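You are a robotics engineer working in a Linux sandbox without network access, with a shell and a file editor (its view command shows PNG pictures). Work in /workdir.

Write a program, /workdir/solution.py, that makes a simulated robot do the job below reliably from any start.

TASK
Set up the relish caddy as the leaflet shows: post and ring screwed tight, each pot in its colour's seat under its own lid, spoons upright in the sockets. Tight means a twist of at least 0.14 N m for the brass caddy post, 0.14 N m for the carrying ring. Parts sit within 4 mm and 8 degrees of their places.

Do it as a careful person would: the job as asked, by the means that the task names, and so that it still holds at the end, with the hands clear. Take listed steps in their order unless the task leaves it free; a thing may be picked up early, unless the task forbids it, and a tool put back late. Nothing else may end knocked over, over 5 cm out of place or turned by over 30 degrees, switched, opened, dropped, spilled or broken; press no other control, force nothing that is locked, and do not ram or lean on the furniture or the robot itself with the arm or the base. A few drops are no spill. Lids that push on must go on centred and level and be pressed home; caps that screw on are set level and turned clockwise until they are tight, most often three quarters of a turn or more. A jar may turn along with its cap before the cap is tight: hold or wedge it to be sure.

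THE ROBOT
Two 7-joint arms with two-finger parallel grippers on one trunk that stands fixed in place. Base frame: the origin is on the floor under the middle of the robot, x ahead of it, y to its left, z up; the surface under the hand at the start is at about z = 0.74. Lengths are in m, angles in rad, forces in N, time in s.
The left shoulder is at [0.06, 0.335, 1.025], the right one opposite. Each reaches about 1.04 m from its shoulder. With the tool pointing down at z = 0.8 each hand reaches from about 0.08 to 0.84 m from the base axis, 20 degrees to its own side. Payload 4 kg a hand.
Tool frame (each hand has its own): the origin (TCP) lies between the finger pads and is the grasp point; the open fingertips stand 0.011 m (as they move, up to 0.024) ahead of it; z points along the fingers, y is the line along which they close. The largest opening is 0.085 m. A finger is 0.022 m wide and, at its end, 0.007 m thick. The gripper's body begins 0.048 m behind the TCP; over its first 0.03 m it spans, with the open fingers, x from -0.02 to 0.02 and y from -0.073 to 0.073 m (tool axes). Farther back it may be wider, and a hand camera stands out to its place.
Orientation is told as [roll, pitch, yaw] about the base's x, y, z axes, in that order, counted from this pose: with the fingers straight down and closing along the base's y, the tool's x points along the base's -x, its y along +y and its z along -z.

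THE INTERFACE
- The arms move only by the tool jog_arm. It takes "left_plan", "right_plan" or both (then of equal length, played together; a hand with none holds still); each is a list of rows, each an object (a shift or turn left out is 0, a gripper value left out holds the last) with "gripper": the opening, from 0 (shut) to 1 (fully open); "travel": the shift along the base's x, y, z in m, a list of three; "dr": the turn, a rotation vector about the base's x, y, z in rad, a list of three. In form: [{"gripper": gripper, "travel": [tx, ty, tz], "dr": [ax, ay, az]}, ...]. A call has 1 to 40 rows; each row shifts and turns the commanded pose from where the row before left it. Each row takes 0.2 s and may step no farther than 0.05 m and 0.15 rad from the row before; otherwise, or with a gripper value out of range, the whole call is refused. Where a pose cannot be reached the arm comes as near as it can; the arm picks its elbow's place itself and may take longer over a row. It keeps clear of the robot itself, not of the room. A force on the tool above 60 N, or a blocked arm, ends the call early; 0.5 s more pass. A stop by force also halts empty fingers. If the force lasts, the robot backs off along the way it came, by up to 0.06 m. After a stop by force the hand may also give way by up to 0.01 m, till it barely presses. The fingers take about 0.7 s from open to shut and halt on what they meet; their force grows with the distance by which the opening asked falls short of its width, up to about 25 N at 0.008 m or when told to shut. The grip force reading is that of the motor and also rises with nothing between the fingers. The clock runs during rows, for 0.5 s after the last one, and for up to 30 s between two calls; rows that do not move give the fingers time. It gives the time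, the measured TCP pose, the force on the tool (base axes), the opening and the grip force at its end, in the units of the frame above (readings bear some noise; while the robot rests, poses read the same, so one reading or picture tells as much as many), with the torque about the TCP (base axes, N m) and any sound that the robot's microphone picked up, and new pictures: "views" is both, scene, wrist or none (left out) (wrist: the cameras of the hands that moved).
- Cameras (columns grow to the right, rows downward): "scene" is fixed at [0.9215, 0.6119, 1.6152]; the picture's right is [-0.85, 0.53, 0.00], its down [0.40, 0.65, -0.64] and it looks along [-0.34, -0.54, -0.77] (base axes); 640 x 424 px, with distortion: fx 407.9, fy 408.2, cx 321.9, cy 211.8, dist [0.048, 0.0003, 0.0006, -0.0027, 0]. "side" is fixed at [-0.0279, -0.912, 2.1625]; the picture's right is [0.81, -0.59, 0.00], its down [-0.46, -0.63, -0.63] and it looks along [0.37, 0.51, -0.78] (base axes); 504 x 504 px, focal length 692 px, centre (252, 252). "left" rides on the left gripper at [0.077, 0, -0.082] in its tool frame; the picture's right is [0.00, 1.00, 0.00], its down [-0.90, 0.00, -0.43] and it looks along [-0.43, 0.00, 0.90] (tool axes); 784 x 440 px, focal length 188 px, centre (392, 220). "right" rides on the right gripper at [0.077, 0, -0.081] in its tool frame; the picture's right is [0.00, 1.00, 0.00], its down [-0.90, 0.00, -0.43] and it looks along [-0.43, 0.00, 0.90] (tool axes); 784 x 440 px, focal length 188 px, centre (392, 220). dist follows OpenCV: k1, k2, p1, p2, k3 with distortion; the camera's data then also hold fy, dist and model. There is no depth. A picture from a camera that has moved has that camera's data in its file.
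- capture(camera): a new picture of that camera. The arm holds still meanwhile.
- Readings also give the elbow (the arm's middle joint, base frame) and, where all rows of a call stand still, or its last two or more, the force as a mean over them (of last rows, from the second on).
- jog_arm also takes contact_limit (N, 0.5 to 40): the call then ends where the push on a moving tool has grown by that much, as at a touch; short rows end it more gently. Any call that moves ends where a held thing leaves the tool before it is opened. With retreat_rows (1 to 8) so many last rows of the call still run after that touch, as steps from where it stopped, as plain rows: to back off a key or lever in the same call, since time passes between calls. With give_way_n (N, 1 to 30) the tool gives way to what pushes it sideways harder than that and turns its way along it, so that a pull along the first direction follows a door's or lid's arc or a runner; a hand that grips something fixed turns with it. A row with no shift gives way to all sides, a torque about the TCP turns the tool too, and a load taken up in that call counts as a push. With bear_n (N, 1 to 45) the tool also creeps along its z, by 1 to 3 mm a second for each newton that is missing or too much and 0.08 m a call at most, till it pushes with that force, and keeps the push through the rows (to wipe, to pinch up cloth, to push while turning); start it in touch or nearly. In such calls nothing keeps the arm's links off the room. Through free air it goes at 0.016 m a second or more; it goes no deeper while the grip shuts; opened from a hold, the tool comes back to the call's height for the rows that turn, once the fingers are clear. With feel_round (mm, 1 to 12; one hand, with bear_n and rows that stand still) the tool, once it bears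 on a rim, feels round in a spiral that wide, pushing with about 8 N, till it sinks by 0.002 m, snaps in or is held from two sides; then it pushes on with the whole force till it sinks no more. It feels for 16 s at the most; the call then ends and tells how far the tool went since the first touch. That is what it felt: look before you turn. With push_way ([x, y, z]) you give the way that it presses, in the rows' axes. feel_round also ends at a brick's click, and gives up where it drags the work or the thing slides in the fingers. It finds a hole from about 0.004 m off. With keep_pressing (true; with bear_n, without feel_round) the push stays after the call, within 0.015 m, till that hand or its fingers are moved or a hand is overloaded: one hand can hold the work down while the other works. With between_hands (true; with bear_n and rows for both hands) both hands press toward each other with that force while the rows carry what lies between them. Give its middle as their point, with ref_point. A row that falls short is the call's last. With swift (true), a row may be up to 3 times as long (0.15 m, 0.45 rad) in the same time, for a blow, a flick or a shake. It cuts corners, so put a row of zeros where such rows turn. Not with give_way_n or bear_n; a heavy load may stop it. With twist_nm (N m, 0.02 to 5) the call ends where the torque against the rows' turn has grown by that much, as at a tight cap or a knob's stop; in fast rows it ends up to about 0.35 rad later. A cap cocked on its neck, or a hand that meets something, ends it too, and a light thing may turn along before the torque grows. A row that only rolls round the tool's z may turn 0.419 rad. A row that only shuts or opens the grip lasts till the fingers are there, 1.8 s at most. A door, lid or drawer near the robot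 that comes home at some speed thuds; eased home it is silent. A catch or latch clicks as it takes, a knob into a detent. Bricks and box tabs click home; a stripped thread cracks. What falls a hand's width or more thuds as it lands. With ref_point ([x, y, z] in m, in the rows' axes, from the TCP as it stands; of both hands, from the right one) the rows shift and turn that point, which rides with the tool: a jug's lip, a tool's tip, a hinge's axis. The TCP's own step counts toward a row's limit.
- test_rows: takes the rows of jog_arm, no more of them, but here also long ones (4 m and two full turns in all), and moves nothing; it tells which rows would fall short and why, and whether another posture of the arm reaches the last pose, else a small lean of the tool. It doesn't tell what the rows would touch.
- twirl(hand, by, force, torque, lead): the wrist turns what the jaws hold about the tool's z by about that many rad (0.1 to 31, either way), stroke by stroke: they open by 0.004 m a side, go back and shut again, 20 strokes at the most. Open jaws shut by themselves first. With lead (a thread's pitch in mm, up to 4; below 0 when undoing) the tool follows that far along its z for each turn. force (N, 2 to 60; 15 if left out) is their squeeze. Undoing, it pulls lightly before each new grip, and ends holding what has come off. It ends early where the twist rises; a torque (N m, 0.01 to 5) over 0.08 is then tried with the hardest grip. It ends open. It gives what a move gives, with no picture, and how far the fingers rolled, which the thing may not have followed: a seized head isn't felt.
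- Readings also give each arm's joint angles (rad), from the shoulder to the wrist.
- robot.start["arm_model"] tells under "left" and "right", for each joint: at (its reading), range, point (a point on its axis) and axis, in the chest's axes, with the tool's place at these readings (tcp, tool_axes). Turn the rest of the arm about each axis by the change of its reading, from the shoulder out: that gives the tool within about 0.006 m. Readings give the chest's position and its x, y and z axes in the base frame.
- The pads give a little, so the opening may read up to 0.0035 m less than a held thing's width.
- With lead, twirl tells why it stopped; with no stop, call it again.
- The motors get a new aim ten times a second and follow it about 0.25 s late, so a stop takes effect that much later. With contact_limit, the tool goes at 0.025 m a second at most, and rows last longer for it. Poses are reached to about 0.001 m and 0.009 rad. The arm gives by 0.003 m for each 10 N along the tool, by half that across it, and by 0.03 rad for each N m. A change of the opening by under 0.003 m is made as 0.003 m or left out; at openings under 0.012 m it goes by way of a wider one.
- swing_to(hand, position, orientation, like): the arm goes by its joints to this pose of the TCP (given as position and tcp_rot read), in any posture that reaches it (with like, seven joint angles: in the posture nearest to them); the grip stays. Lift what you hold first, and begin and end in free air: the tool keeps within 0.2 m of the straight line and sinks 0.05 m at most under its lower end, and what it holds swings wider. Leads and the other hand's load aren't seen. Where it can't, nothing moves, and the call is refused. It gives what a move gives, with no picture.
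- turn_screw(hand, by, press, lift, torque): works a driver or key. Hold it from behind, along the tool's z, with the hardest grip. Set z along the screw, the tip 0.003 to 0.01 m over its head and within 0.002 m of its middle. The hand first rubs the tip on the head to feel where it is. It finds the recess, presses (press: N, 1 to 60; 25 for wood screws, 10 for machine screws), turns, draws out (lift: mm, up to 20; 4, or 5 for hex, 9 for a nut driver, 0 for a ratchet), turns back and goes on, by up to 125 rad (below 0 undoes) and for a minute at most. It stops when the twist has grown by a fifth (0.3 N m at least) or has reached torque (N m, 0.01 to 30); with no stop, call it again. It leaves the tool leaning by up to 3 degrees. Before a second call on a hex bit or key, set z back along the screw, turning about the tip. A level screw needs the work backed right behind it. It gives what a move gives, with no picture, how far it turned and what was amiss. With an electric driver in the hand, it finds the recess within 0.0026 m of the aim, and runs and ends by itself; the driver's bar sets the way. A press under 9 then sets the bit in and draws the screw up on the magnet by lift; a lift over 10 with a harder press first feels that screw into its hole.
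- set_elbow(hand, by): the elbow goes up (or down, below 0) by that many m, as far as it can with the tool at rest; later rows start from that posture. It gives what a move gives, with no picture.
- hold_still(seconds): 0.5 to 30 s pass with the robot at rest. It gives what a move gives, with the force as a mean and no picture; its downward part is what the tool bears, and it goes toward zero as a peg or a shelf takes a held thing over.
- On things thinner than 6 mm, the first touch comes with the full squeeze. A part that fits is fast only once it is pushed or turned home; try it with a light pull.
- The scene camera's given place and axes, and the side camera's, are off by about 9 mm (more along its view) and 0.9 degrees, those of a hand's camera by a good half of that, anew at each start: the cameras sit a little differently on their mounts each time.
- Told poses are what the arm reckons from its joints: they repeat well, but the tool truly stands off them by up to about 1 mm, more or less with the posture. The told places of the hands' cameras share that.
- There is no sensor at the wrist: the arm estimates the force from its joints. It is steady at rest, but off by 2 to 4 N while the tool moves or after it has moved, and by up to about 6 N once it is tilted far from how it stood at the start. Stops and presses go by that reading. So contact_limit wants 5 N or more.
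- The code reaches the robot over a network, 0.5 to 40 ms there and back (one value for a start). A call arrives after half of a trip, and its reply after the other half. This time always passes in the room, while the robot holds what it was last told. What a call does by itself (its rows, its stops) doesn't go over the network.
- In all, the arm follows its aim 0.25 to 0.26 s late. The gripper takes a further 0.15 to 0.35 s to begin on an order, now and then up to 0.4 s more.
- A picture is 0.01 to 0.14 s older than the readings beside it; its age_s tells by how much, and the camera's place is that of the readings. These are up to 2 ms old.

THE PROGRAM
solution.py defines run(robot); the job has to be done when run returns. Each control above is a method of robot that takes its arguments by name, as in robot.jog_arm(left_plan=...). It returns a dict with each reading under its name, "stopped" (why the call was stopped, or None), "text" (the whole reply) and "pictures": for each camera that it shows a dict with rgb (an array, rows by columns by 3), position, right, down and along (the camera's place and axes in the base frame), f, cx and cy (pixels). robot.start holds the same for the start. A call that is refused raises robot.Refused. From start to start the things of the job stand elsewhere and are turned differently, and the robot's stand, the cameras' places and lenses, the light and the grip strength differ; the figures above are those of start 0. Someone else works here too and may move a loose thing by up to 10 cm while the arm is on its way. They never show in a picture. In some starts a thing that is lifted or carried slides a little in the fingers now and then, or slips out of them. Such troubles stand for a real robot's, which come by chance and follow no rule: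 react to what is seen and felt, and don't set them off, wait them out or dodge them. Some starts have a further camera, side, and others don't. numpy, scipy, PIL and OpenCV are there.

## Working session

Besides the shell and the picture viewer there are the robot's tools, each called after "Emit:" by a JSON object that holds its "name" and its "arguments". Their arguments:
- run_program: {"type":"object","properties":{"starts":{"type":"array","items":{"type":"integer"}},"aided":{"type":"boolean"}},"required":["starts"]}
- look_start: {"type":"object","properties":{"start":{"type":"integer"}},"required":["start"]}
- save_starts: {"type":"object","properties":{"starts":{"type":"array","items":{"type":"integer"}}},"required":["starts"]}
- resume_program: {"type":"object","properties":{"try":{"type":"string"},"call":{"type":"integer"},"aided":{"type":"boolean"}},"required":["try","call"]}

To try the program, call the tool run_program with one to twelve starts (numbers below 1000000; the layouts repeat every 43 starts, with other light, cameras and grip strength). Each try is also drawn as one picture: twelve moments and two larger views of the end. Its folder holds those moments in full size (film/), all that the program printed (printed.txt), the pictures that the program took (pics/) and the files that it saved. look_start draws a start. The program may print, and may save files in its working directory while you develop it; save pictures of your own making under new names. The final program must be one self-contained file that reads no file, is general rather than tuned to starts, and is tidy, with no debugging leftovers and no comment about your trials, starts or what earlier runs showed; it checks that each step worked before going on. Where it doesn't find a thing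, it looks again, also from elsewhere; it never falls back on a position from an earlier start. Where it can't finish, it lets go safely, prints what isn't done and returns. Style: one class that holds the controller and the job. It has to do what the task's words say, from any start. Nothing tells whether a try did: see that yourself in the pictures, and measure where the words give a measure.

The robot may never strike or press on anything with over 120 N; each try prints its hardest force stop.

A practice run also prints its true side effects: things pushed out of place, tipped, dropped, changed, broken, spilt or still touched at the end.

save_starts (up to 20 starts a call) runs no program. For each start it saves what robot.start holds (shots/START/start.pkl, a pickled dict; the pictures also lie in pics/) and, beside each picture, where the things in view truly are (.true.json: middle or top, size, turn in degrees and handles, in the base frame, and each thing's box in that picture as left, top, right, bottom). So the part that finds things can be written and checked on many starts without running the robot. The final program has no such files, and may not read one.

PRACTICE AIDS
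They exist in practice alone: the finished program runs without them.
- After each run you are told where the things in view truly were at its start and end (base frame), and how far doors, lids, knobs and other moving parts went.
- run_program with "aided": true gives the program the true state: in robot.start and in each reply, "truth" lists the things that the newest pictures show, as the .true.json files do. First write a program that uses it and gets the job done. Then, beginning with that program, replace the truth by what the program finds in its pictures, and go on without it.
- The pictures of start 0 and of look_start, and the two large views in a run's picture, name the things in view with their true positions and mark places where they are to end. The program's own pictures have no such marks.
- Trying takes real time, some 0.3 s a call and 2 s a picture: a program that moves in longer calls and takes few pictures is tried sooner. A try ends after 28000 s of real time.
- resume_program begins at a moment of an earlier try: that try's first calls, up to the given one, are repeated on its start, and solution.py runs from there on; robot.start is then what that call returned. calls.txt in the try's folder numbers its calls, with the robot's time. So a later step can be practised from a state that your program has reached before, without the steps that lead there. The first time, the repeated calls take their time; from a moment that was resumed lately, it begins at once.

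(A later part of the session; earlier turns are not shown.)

Emit:
{"name": "run_program", "arguments": {"starts": [75,86,88,83], "aided": true}}

```text
start 75: the program ran to its end; ended at 914 s after 502 calls; force stops 0; side effects: none; picture: runs/041_start75/film.png
truly, at the start (base frame, m): caddy foot middle [0.649, 0.237, 0.773], turned 145.0 degrees; caddy turntable middle [0.606, 0.578, 0.761], turned -52.0 degrees; red relish pot middle [0.629, -0.093, 0.771], turned -90.0 degrees; red pot lid middle [0.539, -0.017, 0.759], turned -90.0 degrees; green relish pot middle [0.629, 0.059, 0.771], turned -90.0 degrees; green pot lid middle [0.539, -0.169, 0.759], turned -90.0 degrees; yellow relish pot middle [0.629, -0.169, 0.771], turned -90.0 degrees; yellow pot lid middle [0.539, 0.059, 0.759], turned -90.0 degrees; blue relish pot middle [0.629, -0.017, 0.771], turned -90.0 degrees; blue pot lid middle [0.539, -0.093, 0.759], turned -90.0 degrees; relish spoon middle [0.712, 0.034, 0.793], turned -90.0 degrees; relish spoon middle [0.711, -0.026, 0.793], turned -90.0 degrees; relish spoon middle [0.711, -0.086, 0.793], turned -90.0 degrees; relish spoon middle [0.711, -0.146, 0.793], turned -90.0 degrees; brass caddy post middle [0.689, 0.432, 0.791], turned -87.0 degrees; carrying ring middle [0.539, 0.424, 0.771], turned -87.0 degrees
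truly, at the end (base frame, m): caddy foot middle [0.649, 0.237, 0.773], turned 145.0 degrees; caddy turntable middle [0.649, 0.237, 0.777], turned 163.0 degrees; red relish pot middle [0.703, 0.265, 0.795], turned 114.0 degrees; red pot lid middle [0.704, 0.264, 0.831], turned 116.0 degrees; green relish pot middle [0.622, 0.291, 0.795], turned -154.0 degrees; green pot lid middle [0.623, 0.29, 0.831], turned -156.0 degrees; yellow relish pot middle [0.595, 0.21, 0.795], turned -63.0 degrees; yellow pot lid middle [0.596, 0.21, 0.831], turned -62.0 degrees; blue relish pot middle [0.676, 0.183, 0.795], turned 25.0 degrees; blue pot lid middle [0.676, 0.182, 0.831], turned 27.0 degrees; relish spoon middle [0.568, 0.258, 0.817], turned 152.0 degrees; relish spoon middle [0.671, 0.315, 0.817], turned 152.0 degrees; relish spoon middle [0.727, 0.213, 0.817], turned -21.0 degrees; relish spoon middle [0.625, 0.159, 0.817], turned -18.0 degrees; brass caddy post middle [0.649, 0.237, 0.847], turned 173.0 degrees; carrying ring middle [0.649, 0.237, 0.917], turned 110.0 degrees
The caddy is set up.
real 1798 cpu 65 MB 309

start 86: the program ran to its end; ended at 928 s after 499 calls; force stops 0; side effects: none; picture: runs/041_start86/film.png
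truly, at the start (base frame, m): caddy foot middle [0.654, 0.047, 0.773], turned -12.0 degrees; caddy turntable middle [0.671, 0.398, 0.761], turned -55.0 degrees; red relish pot middle [0.68, -0.298, 0.771], turned -90.0 degrees; red pot lid middle [0.59, -0.222, 0.759], turned -90.0 degrees; green relish pot middle [0.68, -0.146, 0.771], turned -90.0 degrees; green pot lid middle [0.59, -0.374, 0.759], turned -90.0 degrees; yellow relish pot middle [0.68, -0.374, 0.771], turned -90.0 degrees; yellow pot lid middle [0.59, -0.146, 0.759], turned -90.0 degrees; blue relish pot middle [0.68, -0.222, 0.771], turned -90.0 degrees; blue pot lid middle [0.59, -0.298, 0.759], turned -90.0 degrees; relish spoon middle [0.762, -0.17, 0.793], turned -90.0 degrees; relish spoon middle [0.762, -0.23, 0.793], turned -90.0 degrees; relish spoon middle [0.762, -0.29, 0.793], turned -90.0 degrees; relish spoon middle [0.762, -0.35, 0.793], turned -90.0 degrees; brass caddy post middle [0.745, 0.247, 0.791], turned -90.0 degrees; carrying ring middle [0.595, 0.248, 0.771], turned -90.0 degrees
truly, at the end (base frame, m): caddy foot middle [0.654, 0.047, 0.773], turned -12.0 degrees; caddy turntable middle [0.654, 0.046, 0.777], turned 152.0 degrees; red relish pot middle [0.713, 0.063, 0.795], turned 102.0 degrees; red pot lid middle [0.713, 0.062, 0.831], turned 104.0 degrees; green relish pot middle [0.638, 0.104, 0.795], turned -171.0 degrees; green pot lid middle [0.639, 0.104, 0.831], turned -167.0 degrees; yellow relish pot middle [0.597, 0.03, 0.795], turned -74.0 degrees; yellow pot lid middle [0.598, 0.031, 0.831], turned -73.0 degrees; blue relish pot middle [0.671, -0.012, 0.795], turned 14.0 degrees; blue pot lid middle [0.671, -0.013, 0.831], turned 16.0 degrees;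 relish spoon middle [0.579, 0.083, 0.817], turned 141.0 degrees; relish spoon middle [0.692, 0.123, 0.817], turned 141.0 degrees; relish spoon middle [0.727, 0.01, 0.817], turned -17.0 degrees; relish spoon middle [0.615, -0.027, 0.817], turned -27.0 degrees; brass caddy post middle [0.654, 0.047, 0.847], turned 169.0 degrees; carrying ring middle [0.654, 0.047, 0.917], turned 110.0 degrees
The caddy is set up.
real 1948 cpu 62 MB 309

start 88: the program ran to its end; ended at 942 s after 534 calls; force stops 0; side effects: none; picture: runs/041_start88/film.png
truly, at the start (base frame, m): caddy foot middle [0.7, 0.124, 0.773], turned 96.0 degrees; caddy turntable middle [0.645, 0.422, 0.761], turned -51.0 degrees; red relish pot middle [0.68, -0.228, 0.771], turned -87.0 degrees; red pot lid middle [0.587, -0.156, 0.759], turned -87.0 degrees; green relish pot middle [0.674, -0.076, 0.771], turned -87.0 degrees; green pot lid middle [0.594, -0.308, 0.759], turned -87.0 degrees; yellow relish pot middle [0.684, -0.304, 0.771], turned -87.0 degrees; yellow pot lid middle [0.584, -0.08, 0.759], turned -87.0 degrees; blue relish pot middle [0.677, -0.152, 0.771], turned -87.0 degrees; blue pot lid middle [0.591, -0.232, 0.759], turned -87.0 degrees; relish spoon middle [0.757, -0.097, 0.793], turned -87.0 degrees; relish spoon middle [0.76, -0.157, 0.793], turned -87.0 degrees; relish spoon middle [0.762, -0.217, 0.793], turned -87.0 degrees; relish spoon middle [0.765, -0.276, 0.793], turned -87.0 degrees; brass caddy post middle [0.731, 0.278, 0.791], turned -86.0 degrees; carrying ring middle [0.582, 0.267, 0.771], turned -86.0 degrees
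truly, at the end (base frame, m): caddy turntable middle [0.7, 0.124, 0.777], turned 154.0 degrees; red relish pot middle [0.758, 0.143, 0.795], turned 107.0 degrees; red pot lid middle [0.758, 0.142, 0.831], turned 109.0 degrees; green relish pot middle [0.682, 0.181, 0.795], turned -165.0 degrees; green pot lid middle [0.682, 0.18, 0.831], turned -162.0 degrees; yellow relish pot middle [0.643, 0.105, 0.795], turned -68.0 degrees; yellow pot lid middle [0.644, 0.106, 0.831], turned -67.0 degrees; blue relish pot middle [0.719, 0.066, 0.795], turned 17.0 degrees; blue pot lid middle [0.718, 0.066, 0.831], turned 20.0 degrees; relish spoon middle [0.627, 0.162, 0.817], turned 143.0 degrees; relish spoon middle [0.735, 0.201, 0.817], turned 143.0 degrees; relish spoon middle [0.774, 0.084, 0.817], turned -18.0 degrees; relish spoon middle [0.661, 0.047, 0.817], turned -26.0 degrees; brass caddy post middle [0.7, 0.124, 0.847], turned 175.0 degrees; carrying ring middle [0.7, 0.124, 0.917], turned 110.0 degrees; relish tray middle [0.664, -0.191, 0.753], turned -87.0 degrees
The caddy is set up.
real 1925 cpu 67 MB 309

start 83: the program ran to its end; ended at 913 s after 500 calls; force stops 0; side effects: none; picture: runs/041_start83/film.png
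truly, at the start (base frame, m): caddy foot middle [0.553, 0.13, 0.773], turned 141.0 degrees; caddy turntable middle [0.618, 0.437, 0.761], turned -55.0 degrees; red relish pot middle [0.63, -0.198, 0.771], turned -90.0 degrees; red pot lid middle [0.54, -0.122, 0.759], turned -90.0 degrees; green relish pot middle [0.63, -0.046, 0.771], turned -90.0 degrees; green pot lid middle [0.54, -0.274, 0.759], turned -90.0 degrees; yellow relish pot middle [0.63, -0.274, 0.771], turned -90.0 degrees; yellow pot lid middle [0.54, -0.046, 0.759], turned -90.0 degrees; blue relish pot middle [0.63, -0.122, 0.771], turned -90.0 degrees; blue pot lid middle [0.54, -0.198, 0.759], turned -90.0 degrees; relish spoon middle [0.712, -0.07, 0.793], turned -90.0 degrees; relish spoon middle [0.712, -0.13, 0.793], turned -90.0 degrees; relish spoon middle [0.712, -0.19, 0.793], turned -90.0 degrees; relish spoon middle [0.712, -0.25, 0.793], turned -90.0 degrees; brass caddy post middle [0.692, 0.287, 0.791], turned -90.0 degrees; carrying ring middle [0.542, 0.288, 0.771], turned -90.0 degrees
truly, at the end (base frame, m): caddy foot middle [0.553, 0.13, 0.773], turned 141.0 degrees; caddy turntable middle [0.553, 0.13, 0.777], turned 162.0 degrees; red relish pot middle [0.607, 0.157, 0.795], turned 110.0 degrees; red pot lid middle [0.608, 0.156, 0.831], turned 114.0 degrees; green relish pot middle [0.527, 0.184, 0.795], turned -161.0 degrees; green pot lid middle [0.528, 0.184, 0.831], turned -156.0 degrees; yellow relish pot middle [0.499, 0.104, 0.795], turned -64.0 degrees; yellow pot lid middle [0.5, 0.105, 0.831], turned -62.0 degrees; blue relish pot middle [0.58, 0.076, 0.795], turned 27.0 degrees; blue pot lid middle [0.579, 0.075, 0.831], turned 26.0 degrees; relish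 spoon middle [0.474, 0.159, 0.817], turned 151.0 degrees; relish spoon middle [0.576, 0.212, 0.817], turned 174.0 degrees; relish spoon middle [0.632, 0.108, 0.817], turned -29.0 degrees; relish spoon middle [0.525, 0.049, 0.817], turned -14.0 degrees; brass caddy post middle [0.553, 0.13, 0.847], turned 169.0 degrees; carrying ring middle [0.553, 0.13, 0.917], turned 110.0 degrees
The caddy is set up.
real 1954 cpu 65 MB 319
```

```bash
cd /workdir; cp tmp/final_037.py solution.py; for r in 041_start86 041_start83; do echo == $r; grep " SP " runs/$r/log.txt | sed 's/  */ /g; s/ SP / /; s/ [0-9]*s / /' | cut -c1-110; done
```

```text
== 041_start86
376 face o16/16.0 q7 1.88 F[0.8 -0.6 -0.1] 0:t1,y63 tt -115.0
378 face o0/6.0 q7 2.00 F[1.0 -1.2 0.5] 0:t1,y62 tt -115.0
380 face o16/16.0 q7 1.33 F[1.6 -0.9 0.2] 0:t2,y30 tt -115.0
382 face o0/6.0 q7 1.97 F[0.0 -0.4 -1.0] 0:t2,y29 tt -115.0
384 release o34/34.0 q7 1.31 F[1.4 0.2 -1.1] 0:t2,y-2 tt -116.0
392 present o18/18.0 q7 1.28 F[0.6 -0.2 1.7] 0:t2,y-2 tt -116.0
394 present o26/26.0 q7 2.22 F[-0.6 1.0 -1.6] 0:t5,y-11 tt -30.0
411 face o16/16.0 q7 1.80 F[0.5 -0.3 -1.9] 0:t5,y-11 270:t0,y-24 tt -29.0
413 face o0/6.0 q7 1.33 F[1.7 -1.7 -0.5] 0:t5,y-11 270:t1,y-23 tt -29.0
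415 release o34/34.0 q7 1.77 F[0.6 0.0 -0.7] 0:t5,y-11 270:t1,y0 tt -29.0
423 present o18/18.0 q7 1.28 F[1.4 -1.0 -0.8] 0:t5,y-11 270:t0,y0 tt -29.0
425 present o26/26.0 q7 2.18 F[0.2 -0.2 -1.8] 0:t5,y-12 270:t4,y-10 tt 61.0
442 face o16/16.0 q7 1.75 F[1.3 0.6 -1.8] 0:t5,y-11 270:t4,y-9 180:t3,y76 tt 61.0
444 face o0/6.0 q7 1.87 F[1.8 -0.5 -1.4] 0:t5,y-11 270:t4,y-9 180:t3,y77 tt 61.0
446 face o16/16.0 q7 1.23 F[0.6 -0.5 -0.6] 0:t5,y-11 270:t4,y-10 180:t4,y43 tt 61.0
448 face o0/6.0 q7 1.86 F[0.3 0.0 -0.5] 0:t5,y-11 270:t4,y-10 180:t4,y44 tt 61.0
450 release o34/34.0 q7 1.23 F[1.6 -0.6 -0.7] 0:t5,y-11 270:t4,y-10 180:t3,y10 tt 61.0
458 present o18/18.0 q7 1.28 F[0.0 -1.1 1.5] 0:t5,y-11 270:t4,y-10 180:t3,y10 tt 61.0
460 present o26/26.0 q7 2.17 F[-0.4 0.0 -0.7] 0:t5,y-11 270:t4,y-11 180:t5,y12 tt 151.0
480 face o16/16.0 q7 1.80 F[1.0 0.8 -0.3] 0:t5,y-12 270:t4,y-12 180:t5,y11 90:t1,y-24 tt 152.0
482 face o0/6.0 q7 1.32 F[0.6 -1.0 -0.5] 0:t5,y-12 270:t4,y-12 180:t5,y11 90:t0,y-24 tt 152.0
484 release o34/34.0 q7 1.76 F[0.4 -0.7 -1.5] 0:t5,y-11 270:t4,y-11 180:t5,y11 90:t0,y1 tt 152.0
499 END 0:t5,y-11 270:t4,y-11 180:t5,y11 90:t0,y1 tt 152.0
== 041_start83
369 face o16/16.0 q7 1.70 F[-0.4 -1.0 2.2] 0:t0,y64 tt -105.0
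371 face o0/5.9 q7 1.79 F[1.3 -0.9 1.6] 0:t0,y63 tt -105.0
373 face o16/16.0 q7 1.20 F[1.7 -0.4 -0.1] 0:t3,y30 tt -104.0
375 face o0/5.9 q7 1.79 F[0.5 -0.4 0.8] 0:t1,y30 tt -104.0
377 release o34/34.0 q7 1.19 F[1.1 -0.7 1.4] 0:t4,y-2 tt -104.0
385 present o18/18.0 q7 1.20 F[1.2 -0.9 -0.4] 0:t4,y-2 tt -104.0
387 present o26/25.9 q7 2.12 F[0.5 0.4 0.1] 0:t5,y-6 tt -19.0
412 face o16/16.0 q7 1.53 F[1.9 -2.0 2.5] 0:t5,y-7 270:t2,y-11 tt -18.0
414 face o0/5.9 q7 1.27 F[2.9 -0.2 1.1] 0:t5,y-7 270:t0,y-11 tt -18.0
416 release o34/34.0 q7 1.66 F[-0.5 -1.6 2.3] 0:t5,y-7 270:t0,y11 tt -18.0
424 present o18/18.0 q7 1.20 F[2.1 -0.1 1.7] 0:t5,y-7 270:t0,y11 tt -18.0
426 present o26/25.9 q7 2.11 F[1.5 -0.9 1.2] 0:t5,y-11 270:t5,y12 tt 71.0
443 face o16/16.0 q7 1.62 F[2.0 -0.6 0.6] 0:t5,y-12 270:t5,y11 180:t2,y57 tt 72.0
445 face o0/5.9 q7 1.68 F[1.1 -0.2 1.3] 0:t5,y-12 270:t5,y11 180:t2,y56 tt 72.0
447 face o16/16.0 q7 1.12 F[2.6 -1.3 1.1] 0:t5,y-11 270:t5,y11 180:t4,y22 tt 72.0
449 face o0/5.9 q7 1.70 F[2.0 1.0 1.0] 0:t5,y-11 270:t5,y11 180:t0,y22 tt 72.0
451 release o34/34.0 q7 1.13 F[3.0 -0.8 1.2] 0:t5,y-11 270:t5,y11 180:t0,y-12 tt 72.0
459 present o18/18.0 q7 1.19 F[1.4 -1.9 0.7] 0:t5,y-11 270:t5,y11 180:t0,y-12 tt 72.0
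461 present o26/25.9 q7 2.08 F[2.2 0.8 1.4] 0:t5,y-12 270:t4,y11 180:t5,y-12 tt 162.0
481 face o16/16.0 q7 1.59 F[1.0 0.1 -0.4] 0:t5,y-11 270:t5,y11 180:t5,y-11 90:t3,y-24 tt 162.0
483 face o0/5.9 q7 1.20 F[0.5 -0.6 -0.8] 0:t5,y-11 270:t5,y11 180:t5,y-11 90:t3,y-22 tt 162.0
485 release o34/34.0 q7 1.60 F[1.0 0.0 0.5] 0:t5,y-11 270:t4,y12 180:t5,y-11 90:t4,y4 tt 162.0
500 END 0:t5,y-11 270:t4,y12 180:t5,y-11 90:t4,y4 tt 162.0
```

```bash
cd /workdir; cmp solution.py tmp/final_037.py && echo same; diff tmp/job.py tmp/job_v37.py; wc -l solution.py; ls runs | tail -20
```

```text
same
21,25c21,25
<     tilt: lean of the tool; period: turn after which the part looks the same (0: its turn hardly shows); least: the
<     support at which it counts as seen; pitches: leans at which it may rest after a fall; girths: height, width and
<     own axis (None: any across) of the holds on it when it lies, the handiest first; top: its height; seat: height
<     of its base over the table when set in; lead: the way it goes down into its place; grasp: height and width at
<     which it is held when it stands; depth: how far the fingertips pass that spot; play: extra opening.
---
>     tilt: lean of the tool; period: turn after which the part looks the same (0: any); least: the support at which
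>     it counts as seen; pitches: leans at which it may rest after a fall; girths: height, width and own axis (None:
>     any across) of the holds on it when it lies, the handiest first; top: its height; seat: height of its base over
>     the table when set in; lead: the way it goes down into its place; grasp: height and width at which it is held
>     when it stands; depth: how far the fingertips pass that spot; play: extra opening.
44c44
< SPOON = kind('right', 40, 0, 0.36, (90, 101, 79, 111, 68), [(spot, 6, None) for spot in (46, 57, 35, 23, 11)],
---
> SPOON = kind('right', 40, 360, 0.36, (90, 101, 79, 111, 68), [(spot, 6, None) for spot in (46, 57, 35, 23, 11)],
953,954d952
<             elif part.kind is SPOON:
<                 self.face(part)
1074c1072
<         """Turns the turntable gently, by a socket between the fingers, till a place on it faces the heading."""
---
>         """Turns the turntable, by a socket between the fingers, till a place on it faces the heading."""
1089c1087
<                 arc = np.linspace(start, end, int(abs(end - start) / 2.4) + 2)[1:]
---
>                 arc = np.linspace(start, end, int(abs(end - start) / 6) + 2)[1:]
1097,1112d1094
< 
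<     def face(self, spoon):
<         """Turns a spoon in its socket, stroke by stroke, till its bowl lies along the line that the leaflet shows."""
<         hand, least, most = 'right', self.facing(spoon.berth) - 55, self.front() + 25
<         self.load[hand], spoon.R = None, spin(bearing(spoon.R[:, 0]))
<         needed = wrap(bearing(self.turntable.R[:, 0]) - bearing(spoon.R[:, 0]), 180)
<         count = int(np.ceil((abs(needed) - 2) / max(most - least, 20)))
<         for _ in range(count):
<             yaws = (least + most) / 2 + needed / count * np.linspace(-0.5, 0.5, 9)
<             poses = [grasp_pose(spoon, yaw, SPOON.tilt) for yaw in yaws]
<             self.grip(hand, 0.016, bound=True)
<             self.move(hand, *poses[0], step=0.005)
<             self.grip(hand, 0, bound=True)
<             if abs(self.opening(hand) - SPOON.width) > 0.002 or not self.follow(hand, poses[1:], bound=True):
<                 return
<             spoon.R = spin(needed / count) @ spoon.R
1692 solution.py
037_start79
037_start80
037_start82
038_start79
039_start79
040_start132
040_start83
040_start84
040_start85
040_start86
040_start87
040_start88
040_start90
040_start91
040_start92
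040_start93
041_start75
041_start83
041_start86
041_start88
```

```bash
cd /workdir; cat tmp/job.py | sed -n 1,420p
```

```text
SHOULDER = {'left': np.array([0.06, 0.335, 1.025]), 'right': np.array([0.06, -0.335, 1.025])}
SIDE = {'left': 1, 'right': -1}
OTHER = {'left': 'right', 'right': 'left'}
ELBOW_UP = {'left': [0.0, 0.6, -0.6, 1.3, 0.3, 1.4, 2.5], 'right': [-0.6, 0.6, -1.4, 1.4, 0.6, 1.6, 2.4]}
LEAST_YAW = {'left': -45, 'right': -285}
REST = {'left': np.array([0.52, 0.52, 0.98]), 'right': np.array([0.52, -0.27, 0.98])}
STATIONS = {'left': [(0.66, 0.22), (0.66, 0.48), (0.60, 0.02), (0.54, 0.34), (0.54, 0.60), (0.50, 0.14)],
            'right': [(0.66, -0.34), (0.64, -0.10), (0.56, 0.08), (0.54, -0.22), (0.60, -0.50), (0.50, -0.02)]}
SPARE_SPOTS = [np.array([0.41, y, TABLE]) for y in (-0.1, 0.05, 0.2)]
SEARCH_SPOTS = [np.array([x, y, TRAY]) for x in (0.44, 0.63, 0.82) for y in (-0.45, -0.25, -0.05, 0.15, 0.35, 0.55)]
WRIST, ARM_FOLDED, ARM_STRETCHED = 0.3095, 0.28, 0.728
NUDGES = [(0, 0), (0, 0), (1.3, 0), (-1.3, 0), (0, 1.3), (0, -1.3), (0, 0), (2.2, 1.2), (-2.2, -1.2)]
PITCH, THREAD_TURNS, TWIST = 0.001, 4, 0.22
SOCKETS = [SOCKET_RADIUS * way(90 * k) for k in range(4)]
BURIED = 22.3


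def kind(hand, tilt, period, least, pitches, girths=(), **lengths):
    """How a sort of part is handled; lengths in mm, angles in degrees.

    tilt: lean of the tool; period: turn after which the part looks the same (0: its turn hardly shows); least: the
    support at which it counts as seen; pitches: leans at which it may rest after a fall; girths: height, width and
    own axis (None: any across) of the holds on it when it lies, the handiest first; top: its height; seat: height
    of its base over the table when set in; lead: the way it goes down into its place; grasp: height and width at
    which it is held when it stands; depth: how far the fingertips pass that spot; play: extra opening.
    """
    sort = Record(hand=hand, tilt=tilt, period=period, least=least, pitches=pitches,
                  girths=[(1e-3 * spot, 1e-3 * width, axis) for spot, width, axis in girths],
                  **{name: np.multiply(value, 1e-3) for name, value in lengths.items()})
    sort.spot, sort.width = sort.grasp
    return sort


FOOT = kind('left', 0, 0, 0.45, (0,), top=67, seat=0, lead=0, grasp=(44, 13), depth=12, play=24)
TURNTABLE = kind('left', 0, 360, 0.36, (0, 10, 20, 30), top=35, seat=20, lead=47, grasp=(24, 28), depth=12, play=16)
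POST = kind('left', 0, 0, 0.45, (0, 87, 75, 100), [(64.5, 26, None), (36, 10.4, None), (7, 20, None)],
            top=94, seat=60, lead=7, grasp=(64.5, 26), depth=14, play=16)
RING = kind('left', 0, 180, 0.45, (0, 96, 82, 110), [(34, 44, 0), (28, 55.7, 2)],
            top=56, seat=145, lead=5, grasp=(34, 5.5), depth=9, play=26)
POT = kind('right', 30, 0, 0.48, (0, 90, 15, 75, 105, 30, 60, 45, 180, 165, 120), [(32, 50, None), (27.5, 55, 2)],
           top=55, seat=28, lead=10, grasp=(38, 50), depth=13, play=13)
LID = kind('right', 30, 0, 0.48, (0, 15, 135, 30, 150, 120, 45, 180, 165, 60, 75, 90, 105), [(8, 49.5, None)],
           top=30, seat=76.5, lead=7, grasp=(25, 18), depth=5, play=16)
SPOON = kind('right', 40, 0, 0.36, (90, 101, 79, 111, 68), [(spot, 6, None) for spot in (46, 57, 35, 23, 11)],
             top=98, seat=28, lead=22, grasp=(46, 6), depth=8, play=28)
TRAYWARE = kind('right', 0, 360, 0.38, (0,), top=22, seat=0, lead=0, grasp=(0, 0), depth=0, play=0)


def attitude(yaw, tilt=0.0):
    """The tool's axes when it heads toward yaw and its fingers lean forward by tilt."""
    return spin(yaw) @ turn([0, -np.radians(tilt), 0]) @ np.diag([-1.0, 1.0, -1.0])


def rotation_vector(R):
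    return Rotation.from_matrix(R).as_rotvec()


def bearing(vector):
    """The heading of a direction."""
    return np.degrees(np.arctan2(vector[1], vector[0]))


def wrap(degrees, period=360):
    return (degrees + period / 2) % period - period / 2


def angle_between(a, b):
    return np.degrees(np.arctan2(np.linalg.norm(np.cross(a, b)), np.dot(a, b)))


def aligning(a, b):
    """The least rotation that takes the direction a to the direction b."""
    normal = np.cross(a, b)
    return turn(normal / max(np.linalg.norm(normal), 1e-9) * np.radians(angle_between(a, b)))


def at_height(p, z):
    return np.array([p[0], p[1], z])


def middle(part, sort=None):
    """The middle of a part, or of a match for a part of the given sort."""
    return part.p + (sort or part.kind).top / 2 * part.R[:, 2]


def yaw_of(hand, R):
    """The tool's heading, counted through the range that this hand's wrist can turn."""
    return (bearing(R[:, 1]) - 90 - LEAST_YAW[hand]) % 360 + LEAST_YAW[hand]


def longest_arm(arm, R):
    """How far the wrist gets from the shoulder: the elbow has to bend if the tool points back at the robot."""
    return ARM_STRETCHED - 0.0045 * max(angle_between(arm, R[:, 2]) - 118, 0)


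def within_reach(hand, p, R):
    """Whether the arm is long enough for a pose of the tool, and its wrist can roll that far."""
    arm = p - WRIST * R[:, 2] - SHOULDER[hand]
    yaw = yaw_of(hand, R)
    rolls = -25 < SIDE[hand] * (yaw - bearing(arm)) < 325 and 3 < yaw - LEAST_YAW[hand] < 357
    return rolls and ARM_FOLDED < np.linalg.norm(arm) < longest_arm(arm, R)


def is_far(hand, point, height):
    """Whether the hand has to lean to get over a point at this height above the tray."""
    return not within_reach(hand, at_height(point, TRAY + height + 0.05), attitude(bearing(point - SHOULDER[hand])))


def drawn_in(hand, p, R):
    """The pose, drawn toward the shoulder by as much as it lies beyond the arm's reach."""
    arm = p - WRIST * R[:, 2] - SHOULDER[hand]
    share = np.sqrt(longest_arm(arm, R) ** 2 - arm[2] ** 2) / np.linalg.norm(arm[:2])
    return p - max(1 - share, 0) * at_height(arm, 0), R


def line(hand, start, end, step):
    """Poses from start to end, turning the way round that the wrist allows."""
    (p, R), (q, Q) = start, end
    first, last = yaw_of(hand, R), yaw_of(hand, Q)
    lean = rotation_vector(spin(-last) @ Q @ (spin(-first) @ R).T)
    angle = np.radians(abs(last - first)) + np.linalg.norm(lean)
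    count = int(max(1, np.ceil(np.linalg.norm(q - p) / step), np.ceil(angle / 0.14)))
    return [(p + t * (q - p), spin(first + t * (last - first)) @ turn(t * lean) @ spin(-first) @ R)
            for t in np.arange(1, count + 1) / count]


def grasp_point(part, R, spot, width):
    """Where the TCP stands when a tool with these axes holds the part at the spot."""
    return part.p + spot * part.R[:, 2] - R[:, 2] * (reach_of_tips(width) - part.kind.depth)


def grasp_pose(part, yaw, tilt):
    R = attitude(yaw, tilt)
    return grasp_point(part, R, *part.kind.grasp), R


def resting_poses(part, pitch, level):
    """The part's poses at one lean, with its middle over the origin and its lowest point at the level."""
    sort, poses = part.kind, []
    headings = int(np.ceil(np.sin(np.radians(pitch)) * max(sort.top, 0.04) * np.pi / 0.006 + 1e-6))
    for heading in np.arange(headings) * 360 / headings:
        spins = range(0, sort.period, 10 if sort is TURNTABLE else 30) if sort.period and pitch < 45 else [heading]
        for own in spins:
            R = spin(heading) @ turn([np.radians(pitch), 0, 0]) @ spin(own - heading)
            poses.append((at_height(-sort.top / 2 * R[:, 2], level - (part.shape.skin @ R[2]).min()), R))
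    return poses


def tiling(centre, half, step):
    """Shifts within one tile, and the middles of the tiles that cover a rectangle."""
    tile = 23 * step
    xs, ys = (c + tile * (np.arange(n) - (n - 1) / 2) for c, n in zip(centre, np.ceil(2 * np.array(half) / tile)))
    return lattice(11 * step, step), [np.array([x, y, 0]) for x in xs for y in ys]


class RelishCaddy:
    """Assembles the caddy: the left hand builds the stand, the right hand loads it."""

    def __init__(self, robot):
        self.robot = robot
        self.now = robot.start
        self.aim = {hand: self.pose(hand) for hand in SHOULDER}
        self.mounts = {hand: Record(p=MOUNT_PLACE, R=MOUNT_AXES, margin=17) for hand in SHOULDER}
        self.load = {hand: None for hand in SHOULDER}
        self.tray_spots = {}
        self.failed_holds = []
        self.empty_places = []
        self.parts = []
        self.foot = self.add('foot', FOOT, foot_model())
        self.turntable = self.add('turntable', TURNTABLE, turntable_model())
        self.post = self.add('post', POST, post_model())
        self.ring = self.add('ring', RING, ring_model())
        self.pots = [self.add(f'{colour} pot', POT, pot_model(colour)) for colour in COLOURS]
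        self.lids = [self.add(f'{colour} lid', LID, lid_model(colour)) for colour in COLOURS]
        self.spoons = [self.add(f'spoon {k + 1}', SPOON, spoon_model(BURIED)) for k in range(4)]
        self.rack = self.add('spoon rack', TRAYWARE, rack_model())
        self.left_tray = self.add('left tray', TRAYWARE, tray_model(138.5, 0, 307))
        self.rack.done = self.left_tray.done = True
        for k, (pot, lid) in enumerate(zip(self.pots, self.lids)):
            pot.berth = lid.berth = SEAT_RADIUS * way(45 + 90 * k)

    def add(self, name, sort, shape):
        """Enters a part whose place is not yet known. Its berth is where it belongs on the turntable."""
        part = Record(name=name, kind=sort, shape=shape, p=None, R=np.eye(3), berth=np.zeros(3),
                      fallen=False, mounted=False, tight=False, done=False, attempts=0, spots_tried=[])
        self.parts.append(part)
        return part

    def known(self, but=None):
        return [part for part in self.parts if part.p is not None and part is not but]

    # Moving

    def pose(self, hand):
        R = Rotation.from_euler('xyz', self.now[f'{hand}_tcp_rot']).as_matrix() @ attitude(0)
        return np.array(self.now[f'{hand}_position']), R

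    def opening(self, hand):
        return self.now[f'{hand}_opening']

    def holding(self, hand):
        return self.load[hand] is not None

    def note(self, hand, reply, share=1.0):
        """Takes in a reply. The record of the commanded pose is drawn toward the measured one by a share."""
        self.now = reply
        (p, R), (q, Q) = self.aim[hand], self.pose(hand)
        self.aim[hand] = p + share * (q - p), turn(share * rotation_vector(Q @ R.T)) @ R
        load = self.load[hand]
        if load:
            load.part.p, load.part.R = q + Q @ load.p, Q @ load.R
            if self.opening(hand) < 0.002:
                self.load[hand] = None

    def follow(self, hand, poses, opening=None, bound=False, **limits):
        """Runs through the poses, one row each. Tells whether the tool got to the end.

        A tool that is bound to something fixed is pulled off its commanded pose, which its readings then don't tell.
        """
        for first in range(0, len(poses), 40):
            rows, (p, R) = [], self.aim[hand]
            for q, Q in poses[first:first + 40]:
                shift, twist = np.round(q - p, 4), np.round(rotation_vector(Q @ R.T), 4)
                rows.append({'travel': shift.tolist(), 'dr': twist.tolist()})
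                p, R = p + shift, turn(twist) @ R
            if opening is not None:
                rows[0]['gripper'] = float(np.clip(opening / 0.085, 0, 1))
            reply = self.robot.jog_arm(**{f'{hand}_plan': rows}, **limits)
            self.aim[hand] = p, R
            short = bool(reply['stopped']) or np.linalg.norm(reply[f'{hand}_position'] - p) > 0.008
            self.note(hand, reply, 1.0 if short else 0.0 if bound else 0.5)
            if self.load[hand] and 'left the tool' in reply['text']:
                self.grip(hand, 0)
            if short:
                return False
        return True

    def move(self, hand, p, R=None, step=0.03, **options):
        end = np.array(p), self.aim[hand][1] if R is None else R
        return self.follow(hand, line(hand, self.aim[hand], end, step), **options)

    def shift(self, hand, by, **options):
        return self.move(hand, self.aim[hand][0] + by, **options)

    def grip(self, hand, opening, bound=False):
        self.follow(hand, [self.aim[hand]], opening, bound)

    def gap(self, points, spare=None):
        """The least distance of the points from the known parts, up to 0.05."""
        gaps = [0.05]
        for part in self.known(spare):
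            size = np.linalg.norm(part.shape.skin, axis=1).max()
            near = points[np.linalg.norm(points - part.p, axis=1) < size + 0.05]
            if len(near):
                gaps.append(distance(near, part))
        return min(gaps)

    def swept(self, hand, poses, opening, slide=0.0):
        """Points on the hand and on its load at the poses; the load may have slid down by so much."""
        local, load = hand_points(opening), self.load[hand]
        points = [p + local @ R.T for p, R in poses]
        if load:
            body = load.p + load.part.shape.skin @ load.R.T
            points += [p + body @ R.T - sag * UP for p, R in poses for sag in {0, slide / 2, slide}]
        return np.vstack(points)

    def clearance(self, hand, poses, opening, slide=0.0):
        """The least distance that the hand and its load keep from the other parts."""
        load = self.load[hand]
        return self.gap(self.swept(hand, poses, opening, slide), load and load.part)

    def route(self, hand, p, R, opening):
        """Poses that go up, across and down, as low as clears the parts, also if the load slides in the fingers."""
        (start, S), load = self.aim[hand], self.load[hand]
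        wide, low = max(self.opening(hand), opening or 0), max(start[2], p[2])
        slide = min(0.03, load.part.kind.top - load.part.kind.spot + load.part.kind.depth) if load else 0
        for z in np.arange(low, max(low, 1.1) + 0.004, 0.008):
            over, above = (at_height(start, z), S), (at_height(p, z), R)
            across = [drawn_in(hand, *pose) for pose in line(hand, over, above, 0.012)]
            high = self.swept(hand, across, wide)[:, 2].min() > TRAY + 0.064
            if high and self.clearance(hand, across, wide, slide) > 0.009:
                break
        step, poses = 0.025 if load else 0.04, []
        across = [drawn_in(hand, *pose) for pose in [over] + line(hand, over, above, step)]
        for leg in [(start, S), across[0]], across, [across[-1], (p, R)]:
            if not all(np.allclose(a, b, atol=1e-4) for a, b in zip(leg[0], leg[-1])):
                poses += [pose for a, b in zip(leg, leg[1:]) for pose in line(hand, a, b, step + 0.001)] + leg[-1:]
        return poses or [(p, R)]

    def travel(self, hand, p, R, opening=None):
        """Goes to a pose. An arm that jams or winds its wrist the wrong way starts afresh from its usual posture."""
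        arrived = self.follow(hand, self.route(hand, p, R, opening), opening)
        jammed = not arrived and not self.now['stopped']
        wound = self.now[f'{hand}_joint angles'][5] < 0 and R[2, 0] < 0.1 and not self.load[hand]
        if (jammed or wound) and self.take_up_posture(hand):
            arrived = self.follow(hand, self.route(hand, p, R, opening), opening)
        return arrived

    def rest(self, hand):
        """Draws a hand back to its own side."""
        if np.linalg.norm(self.aim[hand][0] - REST[hand]) > 0.01:
            self.travel(hand, REST[hand], attitude(130 * SIDE[hand], -45))

    def take_up_posture(self, hand):
        """Raises the hand clear of the parts and swings the arm into its usual posture."""
        p, R = self.aim[hand]
        self.move(hand, *drawn_in(hand, at_height(p, max(p[2], 1.03)), R))
        if self.pose(hand)[0][2] < 0.99:
            return False
        place = (SHOULDER[hand] + [0.36, 0, 0.025]).tolist()
        try:
            reply = self.robot.swing_to(hand=hand, position=place, orientation=[0, 0, 0], like=ELBOW_UP[hand])
        except self.robot.Refused:
            return False
        self.note(hand, reply)
        return True

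    # Looking

    def look(self, hand):
        """Takes a picture with a hand's camera."""
        picture = self.robot.capture(camera=hand)['pictures'][hand]
        view = make_view(picture, self.pose(hand)[0], self.mounts[hand])
        blank_out_fingers(view, view.p, view.R, self.opening(hand), view.mount.margin)
        blank_out_fingers(view, *self.pose(OTHER[hand]), self.opening(OTHER[hand]), 3)
        return view

    def look_from(self, hand, p, R):
        """Takes a picture from the nearest pose that the empty hand can reach with room to spare."""
        for z in max(p[2], TRAY + 0.09) + np.arange(50) * 0.004:
            pose = drawn_in(hand, at_height(p, z), R)
            if self.clearance(hand, [pose], 0) > 0.018:
                break
        self.travel(hand, *pose, 0)
        return self.look(hand)

    def look_across(self, hand, point):
        """A view of a point from the hand's own side, with the camera above the fingers."""
        for azimuth in SIDE[hand] * np.array([130, 115, 145, 100, 85]):
            R = attitude(azimuth, -45)
            p = point + 0.165 * way(azimuth) + 0.095 * UP - R @ MOUNT_PLACE
            if within_reach(hand, p, R):
                break
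        return self.look_from(hand, p, R)

    def look_over(self, hand, point, height, beyond=False):
        """Two views down on a point, with the camera on the robot's side of the fingers or beyond them."""
        yaw = bearing(point - SHOULDER[hand]) + 15 * SIDE[hand]
        tilt = 20 * is_far(hand, point, height)
        R, ahead = (attitude(yaw + 180, -10), -0.05) if beyond else (attitude(yaw, tilt), 0.05 - 0.005 * tilt)
        return [self.look_from(hand, at_height(point, TRAY + height) + spin(yaw) @ [ahead, side, 0], R)
                for side in (-0.055, 0.055)]

    def best_match(self, part, views, poses, shifts, slack, count, **options):
        """Fits the likeliest candidates to the views and gives the one that is best confirmed."""
        best = Record(score=Record(merit=0.0))
        cover, taken = (self.known(part), []) if part.mounted else ([], [other.p for other in self.known(part)])
        for guess in candidates(part.shape, views, poses, shifts, count, cover, taken):
            fit([guess], views, slack, self.surroundings(part, guess), **options)
            guess.score = support(views, guess, self.surroundings(part, guess))
            if guess.score.merit > best.score.merit and (part.mounted or self.has_room(part, guess)):
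                best = guess
        return best

    def surroundings(self, part, match):
        """Copies of the other parts as they stand if this one is at the match: the turntable takes the caddy along."""
        others = [Record(**vars(other)) for other in self.known(part)]
        if part is self.turntable and part.mounted:
            change = match.R @ part.R.T
            for other in others:
                if other.mounted:
                    other.p = match.p + change @ (other.p - part.p)
                    other.R = other.R if other.kind in (FOOT, POST, RING) else change @ other.R
        return others

    def has_room(self, part, match):
        """Whether a match reaches into no other part, and lies not where the fingers have twice met nothing."""
        body, centre = part.shape.skin[part.shape.skin[:, 2] > part.kind.lead], middle(match, part.kind)
        apart = all(np.linalg.norm(match.p - other.p) > 0.01 for other in self.known(part))
        twin = any(other.kind is part.kind and np.linalg.norm(centre - middle(other)) < 0.01
                   for other in self.known(part))
        misses = sum(np.linalg.norm(centre - place) < 0.025 for place in self.empty_places)
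        spine = match.p + np.outer([0.1, 0.5, 0.9], part.kind.top * match.R[:, 2])
        perched = part.kind is SPOON and any(max(distance(point[None], tray) for point in spine) < 0.006
                                             for tray in self.known() if tray.kind is TRAYWARE)
        return apart and not twin and not perched and misses < 2 and self.gap(match.p + body @ match.R.T, part) > -0.003

    def adopt(self, part, match, strictness=1.0):
        """Takes over a match's pose if it is good enough."""
        if match.score.merit < strictness * part.kind.least:
            return False
        for other, moved in zip(self.known(part), self.surroundings(part, match)):
            other.p, other.R = moved.p, moved.R
        part.p, part.R = match.p, match.R
        return True

    def track(self, views, part, half=0.008):
        """Measures a part that stands about where it is thought to be."""
        turns = (-12, -8, -4, 0, 4, 8, 12) if part.kind.period else (0,)
        slack = [0.01, 0.01, 0, 0, 0, 0.2 * bool(part.kind.period)]
        poses = [(part.p, spin(angle) @ part.R) for angle in turns]
        kept = self.best_match(part, views, [(part.p, part.R)], np.zeros((1, 3)), slack, 1)
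        moved = self.best_match(part, views, poses, lattice(half, 0.001), slack, 2)
        return self.adopt(part, max(moved, kept, key=lambda match: match.score.merit))

    def still_there(self, part, view):
        """Tells whether a view shows the standing part where it is thought to be."""
        lean = 0.03 * (part.kind is SPOON)
        slack = [0.003, 0.003, 0, lean, lean, 0.2 * bool(part.kind.period)]
        match = self.best_match(part, [view], [(part.p, part.R)], lattice(0.003, 0.001), slack, 1)
        return match.score.merit > 0.75 * part.kind.least and np.linalg.norm(match.p - part.p) < 0.006

    def seek(self, views, part, centre, half, strictness=1.0):
        """Searches a rectangle for a part that stands upright."""
        shifts, tiles = tiling(centre, half, 0.003 if part.kind is TURNTABLE else 0.002)
        z = TABLE + part.kind.seat if part.mounted or part.kind is FOOT else TRAY
        turns = range(0, part.kind.period or 1, 4 if part.kind is TRAYWARE else 10 if part.kind is TURNTABLE else 30)
        poses = [(tile + z * UP, spin(angle)) for tile in tiles for angle in turns]
        slack = [0.01, 0.01, 0.005, 0, 0, 0.2 * bool(part.kind.period)]
        match = self.best_match(part, views, poses, shifts, slack, 8)
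```

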